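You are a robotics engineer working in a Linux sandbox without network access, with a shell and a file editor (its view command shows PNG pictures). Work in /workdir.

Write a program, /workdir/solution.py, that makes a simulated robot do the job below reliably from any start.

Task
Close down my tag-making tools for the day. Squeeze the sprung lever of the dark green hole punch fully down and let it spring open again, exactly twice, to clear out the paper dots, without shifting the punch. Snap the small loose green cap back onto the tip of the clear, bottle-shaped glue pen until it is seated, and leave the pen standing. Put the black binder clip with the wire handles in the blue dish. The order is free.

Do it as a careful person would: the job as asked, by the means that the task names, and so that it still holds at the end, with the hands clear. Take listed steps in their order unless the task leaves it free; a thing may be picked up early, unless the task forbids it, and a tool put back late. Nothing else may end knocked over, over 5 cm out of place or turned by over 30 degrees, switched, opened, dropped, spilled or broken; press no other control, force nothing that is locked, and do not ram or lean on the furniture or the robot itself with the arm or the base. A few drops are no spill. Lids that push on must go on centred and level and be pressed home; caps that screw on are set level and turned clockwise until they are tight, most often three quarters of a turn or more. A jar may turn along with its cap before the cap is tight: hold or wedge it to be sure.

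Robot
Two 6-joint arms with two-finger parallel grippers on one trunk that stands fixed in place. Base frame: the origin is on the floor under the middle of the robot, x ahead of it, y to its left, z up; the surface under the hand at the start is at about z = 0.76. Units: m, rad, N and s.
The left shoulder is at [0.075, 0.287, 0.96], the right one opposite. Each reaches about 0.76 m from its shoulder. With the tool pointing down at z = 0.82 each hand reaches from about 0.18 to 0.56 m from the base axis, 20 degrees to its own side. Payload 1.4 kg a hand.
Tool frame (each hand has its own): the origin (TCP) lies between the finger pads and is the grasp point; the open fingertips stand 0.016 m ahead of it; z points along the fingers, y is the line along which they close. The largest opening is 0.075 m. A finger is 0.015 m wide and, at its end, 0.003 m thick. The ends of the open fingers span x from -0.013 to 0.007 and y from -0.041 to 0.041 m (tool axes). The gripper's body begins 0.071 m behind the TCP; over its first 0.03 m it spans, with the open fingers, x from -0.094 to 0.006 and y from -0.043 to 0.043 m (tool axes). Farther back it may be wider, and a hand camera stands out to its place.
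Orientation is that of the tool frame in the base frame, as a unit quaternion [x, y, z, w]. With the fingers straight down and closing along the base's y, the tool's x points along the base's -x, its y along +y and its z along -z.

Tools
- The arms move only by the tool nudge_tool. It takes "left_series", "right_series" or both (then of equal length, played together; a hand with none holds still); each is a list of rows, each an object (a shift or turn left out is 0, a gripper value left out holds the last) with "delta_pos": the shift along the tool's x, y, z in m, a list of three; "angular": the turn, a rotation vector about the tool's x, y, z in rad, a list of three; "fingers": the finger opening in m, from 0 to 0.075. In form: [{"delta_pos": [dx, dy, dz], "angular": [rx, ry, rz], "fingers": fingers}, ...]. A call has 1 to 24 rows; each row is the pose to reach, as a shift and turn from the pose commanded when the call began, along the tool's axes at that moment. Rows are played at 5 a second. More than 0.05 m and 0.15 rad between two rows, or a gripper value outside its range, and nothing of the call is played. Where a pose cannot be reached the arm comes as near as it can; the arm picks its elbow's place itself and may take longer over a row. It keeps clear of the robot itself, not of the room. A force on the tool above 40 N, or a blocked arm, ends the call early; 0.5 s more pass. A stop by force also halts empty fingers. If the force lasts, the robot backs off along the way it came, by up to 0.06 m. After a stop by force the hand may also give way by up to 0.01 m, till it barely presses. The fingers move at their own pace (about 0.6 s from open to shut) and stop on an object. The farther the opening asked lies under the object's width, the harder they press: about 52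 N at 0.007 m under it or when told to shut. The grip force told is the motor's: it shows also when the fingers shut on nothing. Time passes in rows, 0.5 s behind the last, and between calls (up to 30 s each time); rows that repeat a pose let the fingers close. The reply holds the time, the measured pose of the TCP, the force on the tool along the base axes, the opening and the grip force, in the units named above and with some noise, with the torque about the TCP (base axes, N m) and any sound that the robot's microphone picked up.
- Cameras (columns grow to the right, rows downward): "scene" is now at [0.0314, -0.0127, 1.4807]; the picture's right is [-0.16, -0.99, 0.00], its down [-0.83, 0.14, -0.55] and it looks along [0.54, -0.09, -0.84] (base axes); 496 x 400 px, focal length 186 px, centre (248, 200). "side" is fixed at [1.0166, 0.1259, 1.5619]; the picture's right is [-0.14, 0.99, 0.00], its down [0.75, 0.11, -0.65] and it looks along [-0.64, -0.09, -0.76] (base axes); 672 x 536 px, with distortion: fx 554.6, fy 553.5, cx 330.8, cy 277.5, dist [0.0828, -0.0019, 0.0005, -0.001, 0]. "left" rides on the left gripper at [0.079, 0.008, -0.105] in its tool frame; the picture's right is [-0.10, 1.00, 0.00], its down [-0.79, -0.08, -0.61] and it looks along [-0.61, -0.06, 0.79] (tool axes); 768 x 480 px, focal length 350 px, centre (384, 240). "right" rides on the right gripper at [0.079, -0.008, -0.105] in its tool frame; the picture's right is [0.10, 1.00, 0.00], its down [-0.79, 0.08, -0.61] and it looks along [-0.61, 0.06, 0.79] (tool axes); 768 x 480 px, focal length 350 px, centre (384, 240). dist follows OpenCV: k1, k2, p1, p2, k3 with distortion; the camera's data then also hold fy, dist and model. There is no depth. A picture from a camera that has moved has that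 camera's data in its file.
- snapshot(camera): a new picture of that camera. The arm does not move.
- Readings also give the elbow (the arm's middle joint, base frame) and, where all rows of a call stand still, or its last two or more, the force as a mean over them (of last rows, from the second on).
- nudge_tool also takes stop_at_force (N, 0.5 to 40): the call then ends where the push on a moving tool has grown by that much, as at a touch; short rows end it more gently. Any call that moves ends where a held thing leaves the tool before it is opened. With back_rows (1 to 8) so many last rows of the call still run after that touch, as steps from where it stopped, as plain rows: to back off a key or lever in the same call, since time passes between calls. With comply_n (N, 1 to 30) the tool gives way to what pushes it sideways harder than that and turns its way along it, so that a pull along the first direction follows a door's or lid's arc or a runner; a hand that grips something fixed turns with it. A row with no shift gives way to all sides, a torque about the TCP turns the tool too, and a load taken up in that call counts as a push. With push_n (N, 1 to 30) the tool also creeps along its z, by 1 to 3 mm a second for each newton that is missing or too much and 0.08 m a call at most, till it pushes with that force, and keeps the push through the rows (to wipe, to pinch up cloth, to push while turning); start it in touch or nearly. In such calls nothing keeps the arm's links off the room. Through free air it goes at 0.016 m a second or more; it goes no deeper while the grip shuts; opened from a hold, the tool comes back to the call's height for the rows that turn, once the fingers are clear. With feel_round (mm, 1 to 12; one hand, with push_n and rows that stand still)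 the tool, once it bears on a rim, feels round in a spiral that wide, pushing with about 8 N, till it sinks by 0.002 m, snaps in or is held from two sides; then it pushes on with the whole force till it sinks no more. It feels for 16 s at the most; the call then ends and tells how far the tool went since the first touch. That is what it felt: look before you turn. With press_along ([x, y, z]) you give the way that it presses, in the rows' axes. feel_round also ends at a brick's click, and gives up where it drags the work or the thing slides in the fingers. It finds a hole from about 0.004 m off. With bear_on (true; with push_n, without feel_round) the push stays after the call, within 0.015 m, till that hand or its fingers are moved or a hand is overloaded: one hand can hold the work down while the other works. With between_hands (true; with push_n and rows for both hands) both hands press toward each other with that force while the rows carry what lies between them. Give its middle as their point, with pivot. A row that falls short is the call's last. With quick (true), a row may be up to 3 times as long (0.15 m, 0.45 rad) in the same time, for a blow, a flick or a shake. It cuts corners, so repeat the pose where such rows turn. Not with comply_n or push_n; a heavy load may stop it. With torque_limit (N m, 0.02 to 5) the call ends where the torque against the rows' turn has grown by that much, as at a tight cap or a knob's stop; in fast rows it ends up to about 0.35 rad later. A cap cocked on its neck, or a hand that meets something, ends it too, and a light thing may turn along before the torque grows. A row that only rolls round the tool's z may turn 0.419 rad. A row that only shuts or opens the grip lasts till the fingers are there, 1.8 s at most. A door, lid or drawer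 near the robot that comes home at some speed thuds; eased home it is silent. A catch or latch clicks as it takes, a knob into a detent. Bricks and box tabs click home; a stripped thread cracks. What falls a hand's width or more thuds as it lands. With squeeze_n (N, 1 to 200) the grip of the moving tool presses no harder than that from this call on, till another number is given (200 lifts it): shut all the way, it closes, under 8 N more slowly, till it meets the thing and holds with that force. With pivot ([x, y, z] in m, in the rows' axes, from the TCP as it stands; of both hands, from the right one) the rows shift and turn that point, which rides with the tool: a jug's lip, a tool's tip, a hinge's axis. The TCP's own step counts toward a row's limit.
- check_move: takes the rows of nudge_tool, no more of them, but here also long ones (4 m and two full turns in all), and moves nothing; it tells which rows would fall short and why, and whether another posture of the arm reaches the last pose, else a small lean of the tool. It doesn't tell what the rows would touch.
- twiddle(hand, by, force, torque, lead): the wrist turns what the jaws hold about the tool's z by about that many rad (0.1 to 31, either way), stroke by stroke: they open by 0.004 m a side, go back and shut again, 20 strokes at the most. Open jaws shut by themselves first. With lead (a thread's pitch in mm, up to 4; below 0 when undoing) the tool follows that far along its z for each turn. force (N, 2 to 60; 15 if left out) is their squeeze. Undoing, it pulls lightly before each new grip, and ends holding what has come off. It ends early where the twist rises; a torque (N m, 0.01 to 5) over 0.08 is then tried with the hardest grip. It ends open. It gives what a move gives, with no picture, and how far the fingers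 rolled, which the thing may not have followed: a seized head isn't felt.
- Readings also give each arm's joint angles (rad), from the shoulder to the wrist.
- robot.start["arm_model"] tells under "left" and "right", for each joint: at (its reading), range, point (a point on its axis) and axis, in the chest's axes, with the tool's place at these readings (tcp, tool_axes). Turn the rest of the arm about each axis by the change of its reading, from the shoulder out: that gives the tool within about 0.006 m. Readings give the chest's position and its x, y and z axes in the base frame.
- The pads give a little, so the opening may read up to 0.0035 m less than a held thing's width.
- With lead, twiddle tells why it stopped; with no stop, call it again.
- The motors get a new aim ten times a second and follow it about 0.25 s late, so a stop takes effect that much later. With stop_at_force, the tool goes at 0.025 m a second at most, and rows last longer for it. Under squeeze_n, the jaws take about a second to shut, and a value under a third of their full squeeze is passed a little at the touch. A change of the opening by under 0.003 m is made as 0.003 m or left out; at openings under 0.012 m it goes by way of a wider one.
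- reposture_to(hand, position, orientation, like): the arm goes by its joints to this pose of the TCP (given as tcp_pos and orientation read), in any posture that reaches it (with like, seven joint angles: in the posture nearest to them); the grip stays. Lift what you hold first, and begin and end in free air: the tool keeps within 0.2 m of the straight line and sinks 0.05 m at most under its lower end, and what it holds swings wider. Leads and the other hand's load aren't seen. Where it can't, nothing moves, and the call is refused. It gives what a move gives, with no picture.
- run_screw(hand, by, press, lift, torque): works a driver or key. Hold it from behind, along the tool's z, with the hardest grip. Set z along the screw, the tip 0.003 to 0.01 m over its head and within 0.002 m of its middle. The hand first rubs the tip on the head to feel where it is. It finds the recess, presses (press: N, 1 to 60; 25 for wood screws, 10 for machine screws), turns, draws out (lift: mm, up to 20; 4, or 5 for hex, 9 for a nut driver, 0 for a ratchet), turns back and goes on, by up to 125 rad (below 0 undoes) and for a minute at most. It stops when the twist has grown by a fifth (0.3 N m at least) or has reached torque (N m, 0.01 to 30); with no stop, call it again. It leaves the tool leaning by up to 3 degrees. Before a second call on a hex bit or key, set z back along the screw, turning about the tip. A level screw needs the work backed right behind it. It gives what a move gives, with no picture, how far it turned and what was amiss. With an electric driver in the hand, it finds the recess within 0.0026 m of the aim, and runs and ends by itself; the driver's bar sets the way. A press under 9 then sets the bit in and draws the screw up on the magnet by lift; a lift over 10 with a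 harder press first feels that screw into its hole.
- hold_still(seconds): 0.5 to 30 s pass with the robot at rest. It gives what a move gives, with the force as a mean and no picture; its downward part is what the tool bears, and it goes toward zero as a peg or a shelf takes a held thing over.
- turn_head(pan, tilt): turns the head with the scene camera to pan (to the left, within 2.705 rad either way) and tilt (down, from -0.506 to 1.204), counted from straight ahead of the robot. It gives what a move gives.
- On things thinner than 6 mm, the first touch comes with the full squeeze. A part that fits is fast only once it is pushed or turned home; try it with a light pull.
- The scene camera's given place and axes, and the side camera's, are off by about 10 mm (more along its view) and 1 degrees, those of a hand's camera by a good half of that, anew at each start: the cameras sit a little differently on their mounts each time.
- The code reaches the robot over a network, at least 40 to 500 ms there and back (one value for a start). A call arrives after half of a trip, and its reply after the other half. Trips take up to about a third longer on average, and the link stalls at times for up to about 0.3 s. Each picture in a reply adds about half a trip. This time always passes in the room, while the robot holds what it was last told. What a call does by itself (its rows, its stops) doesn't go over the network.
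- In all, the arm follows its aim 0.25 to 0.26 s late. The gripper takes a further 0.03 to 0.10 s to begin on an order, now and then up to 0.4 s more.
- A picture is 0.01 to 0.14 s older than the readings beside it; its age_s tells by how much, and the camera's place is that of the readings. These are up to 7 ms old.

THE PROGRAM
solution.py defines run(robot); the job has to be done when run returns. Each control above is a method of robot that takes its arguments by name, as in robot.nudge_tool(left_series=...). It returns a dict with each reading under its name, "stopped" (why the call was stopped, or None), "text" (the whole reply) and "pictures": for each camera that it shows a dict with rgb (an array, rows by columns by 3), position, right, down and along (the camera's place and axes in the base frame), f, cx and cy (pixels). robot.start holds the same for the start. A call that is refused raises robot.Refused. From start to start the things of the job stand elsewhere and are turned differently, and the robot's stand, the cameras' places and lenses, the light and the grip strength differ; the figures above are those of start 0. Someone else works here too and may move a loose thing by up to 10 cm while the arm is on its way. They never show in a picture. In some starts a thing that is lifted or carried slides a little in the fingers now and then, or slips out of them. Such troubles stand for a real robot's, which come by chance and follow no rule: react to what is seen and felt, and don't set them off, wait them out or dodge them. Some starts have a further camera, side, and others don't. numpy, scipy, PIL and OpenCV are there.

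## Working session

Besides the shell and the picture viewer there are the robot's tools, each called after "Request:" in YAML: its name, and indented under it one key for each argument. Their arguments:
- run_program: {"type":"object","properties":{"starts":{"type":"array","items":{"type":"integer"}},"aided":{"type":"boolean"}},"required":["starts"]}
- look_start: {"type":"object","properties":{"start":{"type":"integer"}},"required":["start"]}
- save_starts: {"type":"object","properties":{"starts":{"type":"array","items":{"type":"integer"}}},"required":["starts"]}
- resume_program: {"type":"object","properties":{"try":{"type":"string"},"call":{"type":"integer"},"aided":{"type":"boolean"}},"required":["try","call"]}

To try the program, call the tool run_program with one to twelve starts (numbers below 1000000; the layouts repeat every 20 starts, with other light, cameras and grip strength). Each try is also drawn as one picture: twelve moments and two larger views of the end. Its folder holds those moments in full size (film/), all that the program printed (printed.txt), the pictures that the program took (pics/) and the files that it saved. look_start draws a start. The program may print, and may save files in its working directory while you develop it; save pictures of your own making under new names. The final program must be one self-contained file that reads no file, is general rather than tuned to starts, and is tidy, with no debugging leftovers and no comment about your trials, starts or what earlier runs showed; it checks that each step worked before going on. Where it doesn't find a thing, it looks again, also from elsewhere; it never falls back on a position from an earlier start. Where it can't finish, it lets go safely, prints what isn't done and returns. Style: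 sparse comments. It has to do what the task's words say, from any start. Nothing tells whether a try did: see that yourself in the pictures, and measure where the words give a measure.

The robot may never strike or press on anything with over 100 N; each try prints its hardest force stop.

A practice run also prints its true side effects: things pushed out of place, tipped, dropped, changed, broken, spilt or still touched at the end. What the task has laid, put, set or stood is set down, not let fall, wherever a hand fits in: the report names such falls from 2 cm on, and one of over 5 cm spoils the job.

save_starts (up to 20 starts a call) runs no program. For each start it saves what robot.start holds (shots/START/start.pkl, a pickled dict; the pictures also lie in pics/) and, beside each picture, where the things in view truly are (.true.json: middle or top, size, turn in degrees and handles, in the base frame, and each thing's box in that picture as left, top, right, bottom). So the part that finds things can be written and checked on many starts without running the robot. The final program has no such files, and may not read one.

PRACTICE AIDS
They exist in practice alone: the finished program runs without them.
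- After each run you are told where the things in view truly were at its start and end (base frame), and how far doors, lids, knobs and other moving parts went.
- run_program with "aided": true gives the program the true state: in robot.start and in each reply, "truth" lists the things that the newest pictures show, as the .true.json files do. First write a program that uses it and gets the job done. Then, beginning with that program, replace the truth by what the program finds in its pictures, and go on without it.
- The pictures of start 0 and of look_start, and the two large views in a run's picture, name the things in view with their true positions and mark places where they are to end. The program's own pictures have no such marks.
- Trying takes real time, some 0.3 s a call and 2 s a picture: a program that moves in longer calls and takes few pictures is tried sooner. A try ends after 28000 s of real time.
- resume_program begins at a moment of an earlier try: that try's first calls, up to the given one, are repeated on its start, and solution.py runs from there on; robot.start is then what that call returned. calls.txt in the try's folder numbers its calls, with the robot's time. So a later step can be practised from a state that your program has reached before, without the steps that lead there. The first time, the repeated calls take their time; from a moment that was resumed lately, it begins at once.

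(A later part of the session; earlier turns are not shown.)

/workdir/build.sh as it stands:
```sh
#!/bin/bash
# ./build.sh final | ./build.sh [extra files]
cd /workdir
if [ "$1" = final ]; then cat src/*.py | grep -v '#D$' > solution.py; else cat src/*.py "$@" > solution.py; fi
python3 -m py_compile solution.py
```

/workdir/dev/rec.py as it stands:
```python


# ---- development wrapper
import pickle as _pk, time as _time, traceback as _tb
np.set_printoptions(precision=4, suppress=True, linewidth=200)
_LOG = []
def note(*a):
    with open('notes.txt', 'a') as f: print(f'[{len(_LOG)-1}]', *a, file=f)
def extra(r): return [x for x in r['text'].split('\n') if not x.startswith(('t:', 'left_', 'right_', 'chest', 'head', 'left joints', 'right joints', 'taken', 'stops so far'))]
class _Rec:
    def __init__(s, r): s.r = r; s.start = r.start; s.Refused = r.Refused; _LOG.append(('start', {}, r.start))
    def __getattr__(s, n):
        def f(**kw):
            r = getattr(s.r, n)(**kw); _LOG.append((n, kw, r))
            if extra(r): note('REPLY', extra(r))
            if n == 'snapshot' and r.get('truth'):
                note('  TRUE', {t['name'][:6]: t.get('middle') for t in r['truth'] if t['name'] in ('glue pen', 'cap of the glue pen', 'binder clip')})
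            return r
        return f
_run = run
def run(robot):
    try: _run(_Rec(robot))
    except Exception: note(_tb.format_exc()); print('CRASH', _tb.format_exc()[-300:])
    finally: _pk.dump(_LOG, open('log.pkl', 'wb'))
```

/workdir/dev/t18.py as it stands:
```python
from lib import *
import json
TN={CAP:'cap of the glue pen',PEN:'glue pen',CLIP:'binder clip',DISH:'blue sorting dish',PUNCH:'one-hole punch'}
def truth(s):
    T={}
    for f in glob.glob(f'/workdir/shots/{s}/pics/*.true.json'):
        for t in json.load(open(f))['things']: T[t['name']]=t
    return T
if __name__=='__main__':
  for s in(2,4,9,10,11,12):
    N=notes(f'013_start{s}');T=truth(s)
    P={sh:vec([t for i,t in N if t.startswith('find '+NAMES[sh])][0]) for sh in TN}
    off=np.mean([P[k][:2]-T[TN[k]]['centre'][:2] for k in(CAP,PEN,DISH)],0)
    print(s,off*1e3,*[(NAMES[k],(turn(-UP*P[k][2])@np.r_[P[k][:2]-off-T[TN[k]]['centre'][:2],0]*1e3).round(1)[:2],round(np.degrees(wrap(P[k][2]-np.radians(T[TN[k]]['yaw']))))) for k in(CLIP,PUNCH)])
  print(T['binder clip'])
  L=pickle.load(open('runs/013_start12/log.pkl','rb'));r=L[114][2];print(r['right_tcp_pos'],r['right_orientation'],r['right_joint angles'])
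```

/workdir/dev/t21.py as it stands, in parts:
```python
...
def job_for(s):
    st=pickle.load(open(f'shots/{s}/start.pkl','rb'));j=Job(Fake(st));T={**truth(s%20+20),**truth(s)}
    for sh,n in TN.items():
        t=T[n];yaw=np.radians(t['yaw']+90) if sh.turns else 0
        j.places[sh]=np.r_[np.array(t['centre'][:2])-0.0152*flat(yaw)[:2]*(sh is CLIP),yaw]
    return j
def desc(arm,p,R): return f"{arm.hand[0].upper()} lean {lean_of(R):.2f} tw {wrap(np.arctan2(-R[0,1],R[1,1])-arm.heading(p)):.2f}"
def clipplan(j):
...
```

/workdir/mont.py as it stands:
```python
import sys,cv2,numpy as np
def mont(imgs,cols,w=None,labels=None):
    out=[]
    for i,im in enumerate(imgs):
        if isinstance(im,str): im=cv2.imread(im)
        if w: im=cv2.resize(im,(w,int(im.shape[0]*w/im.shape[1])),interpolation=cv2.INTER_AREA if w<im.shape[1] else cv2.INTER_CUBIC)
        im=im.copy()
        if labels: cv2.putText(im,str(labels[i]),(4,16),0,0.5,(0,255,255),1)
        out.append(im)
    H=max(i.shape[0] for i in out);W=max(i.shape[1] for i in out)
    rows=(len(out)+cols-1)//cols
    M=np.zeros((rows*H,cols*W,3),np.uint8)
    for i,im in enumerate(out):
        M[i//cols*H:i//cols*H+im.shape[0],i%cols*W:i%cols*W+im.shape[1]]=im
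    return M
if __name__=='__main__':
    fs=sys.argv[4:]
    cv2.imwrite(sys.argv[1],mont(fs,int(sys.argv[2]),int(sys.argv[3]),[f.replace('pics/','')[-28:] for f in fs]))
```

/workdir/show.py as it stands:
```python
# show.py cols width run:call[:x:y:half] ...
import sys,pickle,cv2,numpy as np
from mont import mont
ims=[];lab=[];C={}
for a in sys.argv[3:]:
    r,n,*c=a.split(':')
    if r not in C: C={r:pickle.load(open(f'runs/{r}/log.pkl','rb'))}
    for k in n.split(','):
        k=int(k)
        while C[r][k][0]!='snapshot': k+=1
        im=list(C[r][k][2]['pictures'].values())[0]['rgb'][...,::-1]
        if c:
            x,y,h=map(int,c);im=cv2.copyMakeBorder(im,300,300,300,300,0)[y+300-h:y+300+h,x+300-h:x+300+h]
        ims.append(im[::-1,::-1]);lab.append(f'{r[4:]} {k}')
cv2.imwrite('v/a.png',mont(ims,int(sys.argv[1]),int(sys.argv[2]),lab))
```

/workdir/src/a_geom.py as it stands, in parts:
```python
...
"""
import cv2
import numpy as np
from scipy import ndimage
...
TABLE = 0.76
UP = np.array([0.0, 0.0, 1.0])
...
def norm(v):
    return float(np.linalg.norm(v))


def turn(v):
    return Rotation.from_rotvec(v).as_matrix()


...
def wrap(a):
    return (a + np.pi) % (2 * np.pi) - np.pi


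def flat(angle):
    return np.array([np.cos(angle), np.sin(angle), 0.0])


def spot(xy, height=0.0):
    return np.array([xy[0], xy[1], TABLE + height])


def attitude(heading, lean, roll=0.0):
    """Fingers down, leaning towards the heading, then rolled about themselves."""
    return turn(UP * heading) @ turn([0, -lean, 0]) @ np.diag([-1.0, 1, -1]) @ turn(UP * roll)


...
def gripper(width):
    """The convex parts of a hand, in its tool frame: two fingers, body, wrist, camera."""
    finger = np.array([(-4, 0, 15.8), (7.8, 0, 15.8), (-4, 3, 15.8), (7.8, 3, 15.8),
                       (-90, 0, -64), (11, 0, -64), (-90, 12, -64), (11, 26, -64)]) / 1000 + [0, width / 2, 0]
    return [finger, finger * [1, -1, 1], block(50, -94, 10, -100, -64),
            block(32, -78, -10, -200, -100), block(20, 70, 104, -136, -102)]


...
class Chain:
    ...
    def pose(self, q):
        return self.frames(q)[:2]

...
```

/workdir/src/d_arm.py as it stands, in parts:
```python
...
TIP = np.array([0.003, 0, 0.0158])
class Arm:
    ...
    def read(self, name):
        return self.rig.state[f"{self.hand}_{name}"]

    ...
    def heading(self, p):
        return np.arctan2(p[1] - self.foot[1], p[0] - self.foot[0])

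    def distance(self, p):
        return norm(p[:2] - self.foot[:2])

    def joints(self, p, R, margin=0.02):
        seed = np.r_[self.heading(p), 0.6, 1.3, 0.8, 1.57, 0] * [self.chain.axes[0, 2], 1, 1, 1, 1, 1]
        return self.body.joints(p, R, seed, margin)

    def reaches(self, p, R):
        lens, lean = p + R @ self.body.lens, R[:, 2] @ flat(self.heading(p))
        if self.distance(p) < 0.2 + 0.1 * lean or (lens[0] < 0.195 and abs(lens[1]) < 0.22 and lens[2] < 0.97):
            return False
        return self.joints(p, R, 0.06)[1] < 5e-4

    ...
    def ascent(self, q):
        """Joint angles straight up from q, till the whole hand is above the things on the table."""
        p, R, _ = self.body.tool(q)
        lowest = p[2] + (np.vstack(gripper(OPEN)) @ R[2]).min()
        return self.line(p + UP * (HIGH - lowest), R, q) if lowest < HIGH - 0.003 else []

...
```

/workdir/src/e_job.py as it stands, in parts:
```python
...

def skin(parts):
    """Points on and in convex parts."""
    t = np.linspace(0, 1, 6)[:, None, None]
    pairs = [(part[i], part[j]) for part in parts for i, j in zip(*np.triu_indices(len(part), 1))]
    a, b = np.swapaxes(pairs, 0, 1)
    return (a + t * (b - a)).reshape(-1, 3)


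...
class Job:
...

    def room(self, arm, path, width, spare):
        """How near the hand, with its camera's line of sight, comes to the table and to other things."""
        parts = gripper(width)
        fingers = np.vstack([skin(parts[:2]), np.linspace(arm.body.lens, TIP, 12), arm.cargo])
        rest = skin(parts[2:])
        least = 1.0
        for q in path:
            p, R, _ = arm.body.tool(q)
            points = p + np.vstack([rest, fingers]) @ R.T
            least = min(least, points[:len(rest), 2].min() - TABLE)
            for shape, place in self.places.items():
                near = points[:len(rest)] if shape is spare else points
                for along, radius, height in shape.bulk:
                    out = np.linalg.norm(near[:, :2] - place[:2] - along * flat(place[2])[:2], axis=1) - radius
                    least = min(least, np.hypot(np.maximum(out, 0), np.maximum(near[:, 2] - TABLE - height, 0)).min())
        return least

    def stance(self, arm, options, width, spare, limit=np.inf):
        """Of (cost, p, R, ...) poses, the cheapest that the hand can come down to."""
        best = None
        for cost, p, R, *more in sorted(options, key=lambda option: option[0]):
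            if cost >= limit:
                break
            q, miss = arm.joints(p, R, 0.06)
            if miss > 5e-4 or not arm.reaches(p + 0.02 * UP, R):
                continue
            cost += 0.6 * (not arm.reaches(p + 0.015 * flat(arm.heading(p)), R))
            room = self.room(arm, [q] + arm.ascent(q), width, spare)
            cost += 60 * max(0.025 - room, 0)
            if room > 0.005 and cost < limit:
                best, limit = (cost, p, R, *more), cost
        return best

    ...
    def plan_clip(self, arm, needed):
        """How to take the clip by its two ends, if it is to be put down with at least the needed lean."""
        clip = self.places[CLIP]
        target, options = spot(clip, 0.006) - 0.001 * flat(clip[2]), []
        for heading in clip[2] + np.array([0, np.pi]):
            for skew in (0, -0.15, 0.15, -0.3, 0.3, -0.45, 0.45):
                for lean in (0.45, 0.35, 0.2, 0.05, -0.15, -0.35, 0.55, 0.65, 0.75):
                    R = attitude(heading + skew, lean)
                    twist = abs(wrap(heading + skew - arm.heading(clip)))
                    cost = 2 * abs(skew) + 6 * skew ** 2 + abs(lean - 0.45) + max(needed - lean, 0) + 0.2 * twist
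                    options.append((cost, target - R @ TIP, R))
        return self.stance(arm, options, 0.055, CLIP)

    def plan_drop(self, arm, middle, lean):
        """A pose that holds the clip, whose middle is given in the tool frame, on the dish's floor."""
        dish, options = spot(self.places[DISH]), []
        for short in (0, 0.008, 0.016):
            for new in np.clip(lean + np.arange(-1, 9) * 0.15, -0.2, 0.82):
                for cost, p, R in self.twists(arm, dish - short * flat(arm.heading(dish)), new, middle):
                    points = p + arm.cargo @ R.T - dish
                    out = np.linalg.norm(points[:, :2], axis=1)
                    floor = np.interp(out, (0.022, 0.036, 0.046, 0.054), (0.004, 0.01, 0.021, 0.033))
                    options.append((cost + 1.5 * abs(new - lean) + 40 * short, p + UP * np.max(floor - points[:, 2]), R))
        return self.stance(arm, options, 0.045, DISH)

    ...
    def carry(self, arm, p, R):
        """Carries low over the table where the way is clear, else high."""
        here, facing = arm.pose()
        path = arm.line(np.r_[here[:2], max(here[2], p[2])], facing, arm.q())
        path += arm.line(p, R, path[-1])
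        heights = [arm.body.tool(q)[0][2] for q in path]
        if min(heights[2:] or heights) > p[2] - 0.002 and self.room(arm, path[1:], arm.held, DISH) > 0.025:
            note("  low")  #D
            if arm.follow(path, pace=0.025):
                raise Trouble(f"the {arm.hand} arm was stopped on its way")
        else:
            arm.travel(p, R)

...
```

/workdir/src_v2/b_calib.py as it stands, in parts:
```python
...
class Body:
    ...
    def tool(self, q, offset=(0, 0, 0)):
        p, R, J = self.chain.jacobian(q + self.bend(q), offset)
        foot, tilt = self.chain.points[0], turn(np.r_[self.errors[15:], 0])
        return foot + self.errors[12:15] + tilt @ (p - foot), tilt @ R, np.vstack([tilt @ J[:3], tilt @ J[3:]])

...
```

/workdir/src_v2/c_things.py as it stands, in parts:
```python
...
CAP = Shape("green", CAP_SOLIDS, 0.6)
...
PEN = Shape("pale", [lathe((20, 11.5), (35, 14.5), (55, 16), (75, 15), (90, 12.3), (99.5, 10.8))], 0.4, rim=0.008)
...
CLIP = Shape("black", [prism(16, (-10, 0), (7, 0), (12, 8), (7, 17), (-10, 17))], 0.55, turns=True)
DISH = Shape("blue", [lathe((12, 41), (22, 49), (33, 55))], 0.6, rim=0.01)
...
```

```bash
cd /workdir && grep -H "find binder" runs/010_start[267]/notes.txt runs/013_start2/notes.txt | cut -c1-120; python3 - <<'E'
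p='src/e_job.py';s=open(p).read()
s=s.replace("for skew in (0, -0.15, 0.15, -0.3, 0.3, -0.45, 0.45):","for skew in np.arange(-5, 6) * 0.15:")
s=s.replace("cost = 2 * abs(skew) + 6 * skew ** 2 +","cost = 2 * abs(skew) + 2 * skew ** 2 +")
open(p,'w').write(s)
E
cat > dev/t22.py <<'E'
from t21 import *
rng=np.random.default_rng(int(sys.argv[1]))
for s in [10,1,11,17,19] if sys.argv[1]=='0' else range(20):
    j=job_for(s);del j.places[CAP];c0=j.places[CLIP].copy()
    for k in range(1 if sys.argv[1]=='0' else 4):
        if sys.argv[1]!='0':
            while True:
                c=c0+np.r_[rng.uniform(0.04,0.1)*flat(rng.uniform(0,6.3))[:2],rng.uniform(-0.6,0.6)]
                m=c[:2]+0.015*flat(c[2])[:2]
                if norm(m-j.places[DISH][:2])>0.095 and norm(m-j.places[PEN][:2])>0.055: break
            j.places[CLIP]=c
        c=j.places[CLIP];t=time.time()
        pick,drop,arm=clipplan(j);o=[f'd {arm.distance(c):.2f} pen {norm(c[:2]-j.places[PEN][:2]):.3f} dish {norm(c[:2]-j.places[DISH][:2]):.3f}']
        if pick:
            R=pick[2];sk=wrap(2*(np.arctan2(-R[0,1],R[1,1])-j.places[CLIP][2]))/2
            o.append(f'clip {pick[0]:.2f} {desc(arm,*pick[1:])} sk {sk:.2f} room {j.room(arm,[arm.joints(*pick[1:])[0]],0.055,CLIP):.3f}')
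            o.append(f'drop {drop[0]:.2f} {desc(arm,*drop[1:])}' if drop else 'NODROP')
            if sys.argv[1]!='0' and drop and abs(sk)<0.4: continue
        else:
            other=j.rig.other(arm);pk=j.plan_clip(other,0)
            o.append('NOPICK; other: '+(f'{pk[0]:.2f} '+desc(other,*pk[1:]) if pk else 'none'))
        print(s,' | '.join(o),f'{time.time()-t:.1f}s',flush=True)
E
cd dev && export OMP_NUM_THREADS=1 OPENBLAS_NUM_THREADS=1 && (python3 t22.py 1 > /tmp/a1.txt & python3 t22.py 0; python3 t22.py 2; wait; cat /tmp/a1.txt)
```

```text
runs/010_start2/notes.txt:[34] find binder clip 0.72 [0.5107 0.1215 8.1979]
runs/010_start6/notes.txt:[34] find binder clip 0.79 [0.3545 0.1291 6.796 ]
runs/010_start6/notes.txt:[95] find binder clip 0.79 [0.324  0.0788 3.2925]
runs/010_start7/notes.txt:[34] find binder clip 0.72 [0.5393 0.1318 0.6161]
runs/010_start7/notes.txt:[98] find binder clip 0.84 [0.5914 0.0888 0.3143]
runs/013_start2/notes.txt:[34] find binder clip 0.72 [0.5104 0.1218 8.1958]
runs/013_start2/notes.txt:[103] find binder clip 0.84 [0.4192 0.1208 4.5187]
10 d 0.58 pen 0.062 dish 0.130 | NOPICK; other: none 10.6s
1 d 0.44 pen 0.273 dish 0.101 | clip 1.35 L lean 0.45 tw 0.86 sk 0.00 room 0.005 | drop 0.00 L lean 0.45 tw 0.00 2.0s
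11 d 0.44 pen 0.160 dish 0.108 | clip 0.52 L lean 0.45 tw -0.24 sk 0.00 room 0.017 | drop 0.00 L lean 0.45 tw 0.00 0.5s
17 d 0.61 pen 0.320 dish 0.147 | clip 0.59 L lean 0.65 tw 0.24 sk 0.15 room 0.032 | drop 0.00 L lean 0.65 tw 0.00 0.7s
19 d 0.53 pen 0.235 dish 0.109 | clip 0.53 L lean 0.45 tw 0.16 sk -0.00 room 0.017 | drop 0.22 L lean 0.60 tw 0.00 0.8s
2 d 0.44 pen 0.065 dish 0.169 | clip 3.01 L lean 0.05 tw 0.14 sk 0.45 room 0.012 | drop 0.90 L lean 0.65 tw 0.00 5.3s
9 d 0.67 pen 0.350 dish 0.140 | NOPICK; other: none 9.7s
10 d 0.62 pen 0.094 dish 0.153 | NOPICK; other: none 9.8s
10 d 0.66 pen 0.128 dish 0.188 | NOPICK; other: none 9.6s
10 d 0.53 pen 0.053 dish 0.110 | NOPICK; other: none 8.6s
10 d 0.61 pen 0.086 dish 0.227 | clip 2.89 L lean 0.75 tw 0.67 sk 0.45 room 0.008 | drop 0.00 L lean 0.75 tw 0.00 3.6s
16 d 0.67 pen 0.337 dish 0.229 | NOPICK; other: none 8.1s
17 d 0.64 pen 0.386 dish 0.158 | clip 4.67 L lean 0.75 tw 0.45 sk 0.75 room 0.007 | drop 0.00 L lean 0.75 tw 0.00 3.7s
17 d 0.62 pen 0.358 dish 0.143 | clip 3.09 L lean 0.75 tw 0.39 sk 0.60 room 0.012 | drop 0.00 L lean 0.75 tw 0.00 4.0s
4 d 0.67 pen 0.242 dish 0.378 | NOPICK; other: none 10.0s
4 d 0.66 pen 0.218 dish 0.386 | clip 3.67 L lean 0.75 tw -0.23 sk 0.75 room 0.023 | drop 0.00 L lean 0.75 tw 0.00 4.5s
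10 d 0.64 pen 0.110 dish 0.227 | NOPICK; other: 1.98 R lean 0.55 tw -0.32 7.2s
10 d 0.63 pen 0.092 dish 0.198 | NOPICK; other: none 9.3s
10 d 0.53 pen 0.053 dish 0.110 | NOPICK; other: none 9.0s
12 d 0.60 pen 0.334 dish 0.168 | clip 1.43 L lean 0.55 tw -0.14 sk 0.45 room 0.026 | drop 0.00 L lean 0.55 tw 0.00 2.0s
12 d 0.62 pen 0.367 dish 0.161 | clip 2.85 L lean 0.65 tw 0.14 sk 0.75 room 0.033 | drop 0.00 L lean 0.65 tw 0.00 3.9s
17 d 0.70 pen 0.390 dish 0.235 | NOPICK; other: none 10.1s
```

```bash
cd /workdir && cat > dev/t23.py <<'E'
from t21 import *
j=job_for(10);del j.places[CAP];clip=j.places[CLIP];pen=j.places[PEN];print(clip,pen)
prof=lambda z:np.interp(z,(0,0.02,0.05,0.075,0.092,0.1,0.1001,0.119,0.1191),(0.011,0.0125,0.018,0.017,0.012,0.011,0.007,0.005,0))
res=[]
for arm in j.arms:
  for h in np.arange(-1.6,1.6,0.1):
    for lean in np.arange(0.35,0.85,0.1):
      for roll in(0,):
        R=attitude(arm.heading(clip)+h,lean,roll);p=spot(clip,0.006)-R@TIP
        q,m=arm.joints(p,R,0.06)
        if m>5e-4: continue
        cl=[]
        for part in gripper(0.05):
            P=skin([part]);P=np.vstack([p+P@R.T+UP*z for z in np.arange(0,0.13,0.02)]);z=P[:,2]-TABLE
            cl.append(np.where(z<0.125,np.linalg.norm(P[:,:2]-pen[:2],axis=1)-prof(z),1).min())
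        res.append((min(cl),arm.hand,round(h,2),round(lean,2),round(wrap(2*(arm.heading(clip)+h-clip[2]))/2,2),(np.array(cl)*1000).round()))
for r in sorted(res,key=lambda r:-r[0])[:25]: print(r[1:])
E
cd dev && python3 t23.py; cd ..; python3 show.py 3 520 013_start10:7,9,11
```

```text
[0.585 0.047 2.461] [0.525 0.03  0.   ]
('left', np.float64(-1.0), np.float64(0.75), np.float64(-0.77), array([ 69.,  12.,   9.,  61., 128.]))
('left', np.float64(-0.9), np.float64(0.65), np.float64(-0.67), array([ 69.,  13.,   8.,  52., 118.]))
('left', np.float64(-0.8), np.float64(0.75), np.float64(-0.57), array([ 70.,  13.,   8.,  51., 116.]))
('left', np.float64(-0.9), np.float64(0.75), np.float64(-0.67), array([ 69.,  13.,   7.,  56., 122.]))
('left', np.float64(-1.0), np.float64(0.65), np.float64(-0.77), array([ 69.,  12.,   6.,  56., 123.]))
('left', np.float64(-0.7), np.float64(0.75), np.float64(-0.47), array([ 69.,   9.,   6.,  45., 110.]))
('left', np.float64(-0.8), np.float64(0.65), np.float64(-0.57), array([ 70.,  12.,   6.,  47., 112.]))
('left', np.float64(-0.7), np.float64(0.65), np.float64(-0.47), array([ 69.,   9.,   4.,  42., 106.]))
('left', np.float64(-0.6), np.float64(0.75), np.float64(-0.37), array([ 68.,   6.,   4.,  40., 104.]))
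('left', np.float64(-0.8), np.float64(0.55), np.float64(-0.57), array([ 70.,   8.,   4.,  42., 107.]))
('left', np.float64(0.4), np.float64(0.45), np.float64(0.63), array([31.,  1.,  2., 15., 38.]))
('left', np.float64(-0.7), np.float64(0.55), np.float64(-0.47), array([ 69.,   5.,   0.,  37., 101.]))
('left', np.float64(-0.6), np.float64(0.65), np.float64(-0.37), array([68.,  4., -0., 37., 99.]))
('left', np.float64(0.5), np.float64(0.45), np.float64(0.73), array([27.,  5., -1., 17., 36.]))
('left', np.float64(-0.5), np.float64(0.75), np.float64(-0.27), array([66.,  3., -1., 34., 98.]))
('left', np.float64(-0.6), np.float64(0.55), np.float64(-0.37), array([68.,  3., -1., 32., 94.]))
('left', np.float64(0.3), np.float64(0.45), np.float64(0.53), array([36., -2., -2., 14., 41.]))
('left', np.float64(-0.5), np.float64(0.55), np.float64(-0.27), array([66., -0., -2., 27., 88.]))
('left', np.float64(-0.5), np.float64(0.65), np.float64(-0.27), array([66.,  1., -4., 32., 93.]))
('left', np.float64(-0.4), np.float64(0.65), np.float64(-0.17), array([64., -2., -4., 27., 87.]))
('left', np.float64(0.7), np.float64(0.55), np.float64(0.93), array([13., 10., -4.,  8., 39.]))
('left', np.float64(0.2), np.float64(0.45), np.float64(0.43), array([41., -5., -5., 10., 44.]))
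('left', np.float64(-0.5), np.float64(0.45), np.float64(-0.27), array([66., -4., -5., 27., 84.]))
('left', np.float64(0.4), np.float64(0.55), np.float64(0.63), array([29., -6., -4.,  4., 43.]))
('left', np.float64(-0.4), np.float64(0.75), np.float64(-0.17), array([64., -2., -6., 28., 92.]))
```

View /workdir/v/a.png

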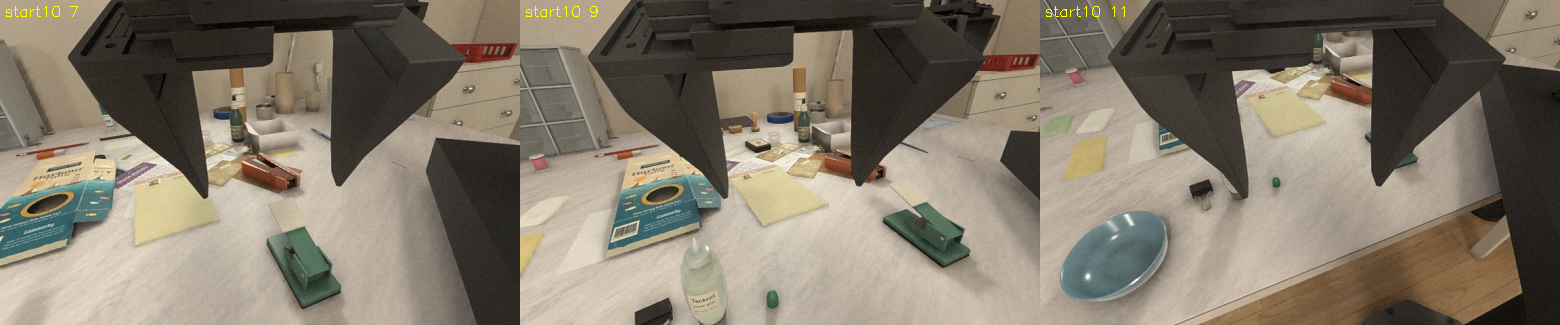

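```bash
cd /workdir && python3 - <<'E'
p='src/c_things.py';s=open(p).read()
s=s.replace("0.4, [(0, 0.022, 0.122)], rim=0.008)","0.4, [(0, 0.022, 0.09), (0, 0.016, 0.104), (0, 0.012, 0.122)], rim=0.008)")
open(p,'w').write(s)
p='src/a_geom.py';s=open(p).read()
s=s.replace("import cv2\n","from functools import lru_cache\nfrom itertools import product\n\nimport cv2\n").replace('"""\nfrom functools','"""\nfrom functools')
open(p,'w').write(s)
p='src/e_job.py';s=open(p).read()
s=s.replace('''def skin(parts):
    """Points on and in convex parts."""
    t = np.linspace(0, 1, 6)[:, None, None]
    pairs = [(part[i], part[j]) for part in parts for i, j in zip(*np.triu_indices(len(part), 1))]
    a, b = np.swapaxes(pairs, 0, 1)
    return (a + t * (b - a)).reshape(-1, 3)
''','''@lru_cache
def skin(width):
    """Points on and in the fingers, and on and in the rest of a hand."""
    t = np.linspace(0, 1, 8)[:, None, None]
    i, j = np.triu_indices(8, 1)
    parts = [(part[i] + t * (part[j] - part[i])).reshape(-1, 3) for part in gripper(width)]
    return np.vstack(parts[:2]), np.vstack(parts[2:])
''')
s=s.replace('''    def room(self, arm, path, width, spare):''','''    def room(self, arm, poses, width, spare):''')
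s=s.replace('''        parts = gripper(width)
        fingers = np.vstack([skin(parts[:2]), np.linspace(arm.body.lens, TIP, 12), arm.cargo])
        rest = skin(parts[2:])
        least = 1.0
        for q in path:
            p, R, _ = arm.body.tool(q)
            points = p + np.vstack([rest, fingers]) @ R.T
''','''        fingers, rest = skin(width)
        whole = np.vstack([rest, fingers, np.linspace(arm.body.lens, TIP, 12), arm.cargo])
        least = 1.0
        for p, R, *_ in poses:
            points = p + whole @ R.T
''')
s=s.replace('''            q, miss = arm.joints(p, R, 0.06)
            if miss > 5e-4 or not arm.reaches(p + 0.02 * UP, R):
                continue
''','''            room = self.room(arm, [(p, R)], width, spare)
            if room < 0.005 or cost + 60 * max(0.025 - room, 0) >= limit:
                continue
            q, miss = arm.joints(p, R, 0.06)
            if miss > 5e-4 or not arm.reaches(p + 0.02 * UP, R):
                continue
''')
s=s.replace("room = self.room(arm, [q] + arm.ascent(q), width, spare)","room = min(room, self.room(arm, map(arm.body.tool, arm.ascent(q)), width, spare))")
i=s.index("        clip = self.places[CLIP]\n        target, options");j=s.index("    def plan_drop")
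s=s[:i]+'''        clip, options = self.places[CLIP], []
        leans = (0.45, 0.35, 0.2, 0.05, -0.15, -0.35, 0.55, 0.65, 0.75, 0.82)
        for end, skew, lean, bank in product((0, np.pi), np.arange(-5, 6) * 0.15, leans, (0, -0.1, 0.1, -0.2, 0.2)):
            heading = clip[2] + end + skew
            twist = abs(wrap(heading - arm.heading(clip)))
            if twist < 2.1:
                R = turn(bank * flat(heading)) @ attitude(heading, lean)
                target = spot(clip, 0.006 + 0.016 * abs(bank)) - 0.001 * flat(clip[2])
                cost = 2 * abs(skew) + 2 * skew ** 2 + 4 * abs(bank) + abs(lean - 0.45) + max(needed - lean, 0)
                options.append((cost + 0.2 * twist, target - R @ TIP, R))
        return self.stance(arm, options, 0.055, CLIP)

'''+s[j:]
s=s.replace('''        heights = [arm.body.tool(q)[0][2] for q in path]
        if min(heights[2:] or heights) > p[2] - 0.002 and self.room(arm, path[1:], arm.held, DISH) > 0.025:
''','''        poses = [arm.body.tool(q) for q in path]
        if all(pose[0][2] > p[2] - 0.002 for pose in poses) and self.room(arm, poses, 0.035, DISH) > 0.025:
''')
open(p,'w').write(s)
E
sed -i 's/j.room(arm,\[arm.joints(\*pick\[1:\])\[0\]\],0.055,CLIP):.3f}/j.room(arm,[pick[1:]],0.055,CLIP):.3f} bank {R[2,1]:.2f}/' dev/t21.py dev/t22.py
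cd dev && export OMP_NUM_THREADS=1 OPENBLAS_NUM_THREADS=1 && (python3 t22.py 1 > /tmp/a1.txt & python3 t21.py; python3 t22.py 2; wait; cat /tmp/a1.txt)
```

```text
0 cap L lean 0.42 tw 0.00 | clip 0.40 L lean 0.45 tw -0.27 sk -0.00 room 0.060 bank 0.00 | drop 1.19 L lean 0.82 tw 0.00 | punch R lean 0.30 tw -0.01 3.9s
1 cap R lean 0.42 tw 0.00 | clip 1.37 L lean 0.45 tw 0.86 sk 0.00 room 0.005 bank 0.00 | drop 0.00 L lean 0.45 tw 0.00 | punch R lean 0.30 tw -0.01 0.7s
2 cap L lean 0.32 tw -0.30 | clip 0.28 L lean 0.55 tw -0.89 sk -0.00 room 0.026 bank 0.00 | drop 0.23 L lean 0.70 tw 0.00 | punch R lean 0.30 tw -0.01 0.8s
3 cap L lean 0.72 tw -0.30 | clip 0.20 L lean 0.45 tw 1.03 sk 0.00 room 0.061 bank 0.00 | drop 0.00 L lean 0.45 tw 0.00 | punch R lean 0.30 tw -0.02 0.6s
4 cap L lean 0.42 tw 0.00 | clip 0.36 L lean 0.65 tw -0.79 sk -0.00 room 0.039 bank 0.00 | drop 0.00 L lean 0.65 tw 0.00 | punch R lean 0.45 tw -0.01 0.5s
5 cap R lean 0.42 tw 0.30 | clip 0.17 L lean 0.45 tw -0.69 sk -0.00 room 0.060 bank 0.00 | drop 0.22 L lean 0.60 tw 0.00 | punch R lean 0.30 tw -0.01 0.4s
6 cap L lean 0.32 tw 0.00 | clip 0.41 L lean 0.45 tw 1.03 sk 0.00 room 0.023 bank 0.00 | drop 0.22 L lean 0.60 tw 0.00 | punch R lean 0.30 tw -0.02 0.6s
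7 cap L lean 0.72 tw -0.60 | clip 0.33 L lean 0.45 tw 1.00 sk -0.00 room 0.036 bank 0.00 | drop 0.45 L lean 0.75 tw 0.00 | punch R lean 0.30 tw -0.01 1.4s
8 cap L lean 0.62 tw 0.00 | clip 0.09 L lean 0.45 tw 0.42 sk 0.00 room 0.058 bank 0.00 | drop 0.22 L lean 0.60 tw 0.00 | punch R lean 0.30 tw -0.01 0.8s
9 cap R lean 0.42 tw 0.00 | clip 0.29 L lean 0.65 tw -0.44 sk 0.00 room 0.039 bank 0.00 | drop 0.00 L lean 0.65 tw 0.00 | punch R lean 0.30 tw -0.01 0.5s
10 cap R lean 0.72 tw 0.00 | NOPICK | punch R lean 0.30 tw -0.01 4.2s
11 cap L lean 0.62 tw -0.60 | clip 0.52 L lean 0.45 tw -0.24 sk 0.00 room 0.017 bank 0.00 | drop 0.00 L lean 0.45 tw 0.00 | punch R lean 0.30 tw -0.01 0.7s
12 cap R lean 0.42 tw 0.00 | clip 0.06 L lean 0.45 tw -0.30 sk 0.00 room 0.037 bank 0.00 | drop 0.00 L lean 0.45 tw 0.00 | punch R lean 0.30 tw -0.02 0.6s
13 cap R lean 0.42 tw 0.00 | clip 0.20 L lean 0.45 tw 0.33 sk 0.00 room 0.061 bank 0.00 | drop 0.22 L lean 0.60 tw 0.00 | punch R lean 0.45 tw -0.01 0.7s
14 cap L lean 0.52 tw 0.00 | clip 0.13 L lean 0.45 tw 0.67 sk 0.00 room 0.061 bank 0.00 | drop 0.00 L lean 0.45 tw 0.00 | punch R lean 0.30 tw -0.01 1.4s
15 cap L lean 0.42 tw 0.00 | clip 0.04 L lean 0.45 tw -0.20 sk 0.00 room 0.060 bank 0.00 | drop 0.22 L lean 0.60 tw 0.00 | punch R lean 0.45 tw -0.00 0.6s
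16 cap L lean 0.42 tw 0.00 | clip 0.47 L lean 0.55 tw -0.26 sk -0.00 room 0.020 bank 0.00 | drop 0.00 L lean 0.55 tw 0.00 | punch R lean 0.30 tw -0.01 0.9s
17 cap L lean 0.32 tw 0.30 | clip 0.59 L lean 0.65 tw 0.24 sk 0.15 room 0.032 bank 0.00 | drop 0.00 L lean 0.65 tw 0.00 | punch R lean 0.30 tw -0.01 1.3s
18 cap L lean 0.62 tw -0.60 | clip 0.43 L lean 0.45 tw 1.45 sk 0.00 room 0.060 bank 0.00 | drop 0.22 L lean 0.60 tw 0.00 | punch R lean 0.30 tw -0.01 0.7s
19 cap R lean 0.42 tw 0.00 | clip 0.53 L lean 0.65 tw 0.16 sk -0.00 room 0.020 bank 0.00 | drop 0.00 L lean 0.65 tw 0.00 | punch R lean 0.30 tw -0.01 0.6s
10 d 0.62 pen 0.094 dish 0.153 | NOPICK; other: none 18.4s
10 d 0.53 pen 0.053 dish 0.110 | clip 4.26 L lean 0.82 tw -0.78 sk -0.60 room 0.008 bank 0.20 | drop 0.10 L lean 0.82 tw 0.00 1.1s
16 d 0.67 pen 0.337 dish 0.229 | clip 2.82 L lean 0.82 tw 0.01 sk 0.45 room 0.006 bank 0.00 | drop 0.23 L lean 0.67 tw 0.00 9.9s
17 d 0.64 pen 0.386 dish 0.158 | clip 3.11 L lean 0.75 tw -0.77 sk -0.45 room 0.016 bank 0.20 | drop 0.00 L lean 0.75 tw 0.00 8.9s
10 d 0.64 pen 0.110 dish 0.227 | NOPICK; other: 1.13 R lean 0.55 tw -0.77 10.1s
10 d 0.63 pen 0.092 dish 0.198 | NOPICK; other: 3.89 R lean 0.55 tw -0.80 18.8s
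17 d 0.70 pen 0.390 dish 0.235 | NOPICK; other: none 40.2s
```

```bash
cd /workdir && cat > dev/t23.py <<'E'
from t21 import *
j=job_for(10);del j.places[CAP];clip=j.places[CLIP];P=dict(j.places)
res=[]
for arm in j.arms:
  for end,skew,lean,bank in product((0,np.pi),np.arange(-5,6)*0.15,(0.2,0.35,0.45,0.55,0.65,0.75),(0,-0.1,0.1,-0.2,0.2,-0.3,0.3)):
    h=clip[2]+end+skew
    if abs(wrap(h-arm.heading(clip)))>2.1: continue
    R=turn(bank*flat(h))@attitude(h,lean);p=spot(clip,0.006+0.016*abs(bank))-R@TIP
    r=[]
    for sh in(PEN,DISH):
        j.places={sh:P[sh]};r.append(j.room(arm,[(p+z*UP,R) for z in(0,0.02,0.04,0.06)],0.055,CLIP))
    if min(r)<0.0005: continue
    q,m=arm.joints(p,R,0.06)
    res.append((min(r),arm.hand,*np.round([wrap(h-arm.heading(clip)),skew,lean,bank,*np.array(r)*1000,m*1000,arm.joints(p+0.02*UP,R,0.06)[1]*1000],2)))
for r in sorted([r for r in res if r[-2]<3],key=lambda r:-r[0])[:25]: print(r[1],np.array(r[2:]))
E
cd dev && python3 t23.py
```

```text
left [-0.53 -0.3   0.65 -0.3   6.33  9.73  0.    0.  ]
left [-0.53 -0.3   0.75 -0.3   5.78  4.86  0.    0.01]
left [-0.68 -0.45  0.65 -0.1   4.34  4.15  0.    0.  ]
left [ 0.52  0.75  0.35 -0.3   4.03 27.07  0.    0.  ]
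left [-0.53 -0.3   0.65 -0.2   3.36 12.82  0.01  0.01]
left [-0.53 -0.3   0.75 -0.2   3.23  8.28  0.01  0.01]
left [ 0.52  0.75  0.35 -0.2   2.61 30.51  0.01  0.01]
left [ 0.37  0.6   0.35 -0.3   2.47 21.56  0.    0.  ]
left [-0.38 -0.15  0.65 -0.3   2.38  6.1   0.01  0.  ]
left [-0.38 -0.15  0.75 -0.3   1.52  3.48  0.    0.  ]
```

```bash
cd /workdir && ./build.sh dev/rec.py
```

```text
(no output)
```

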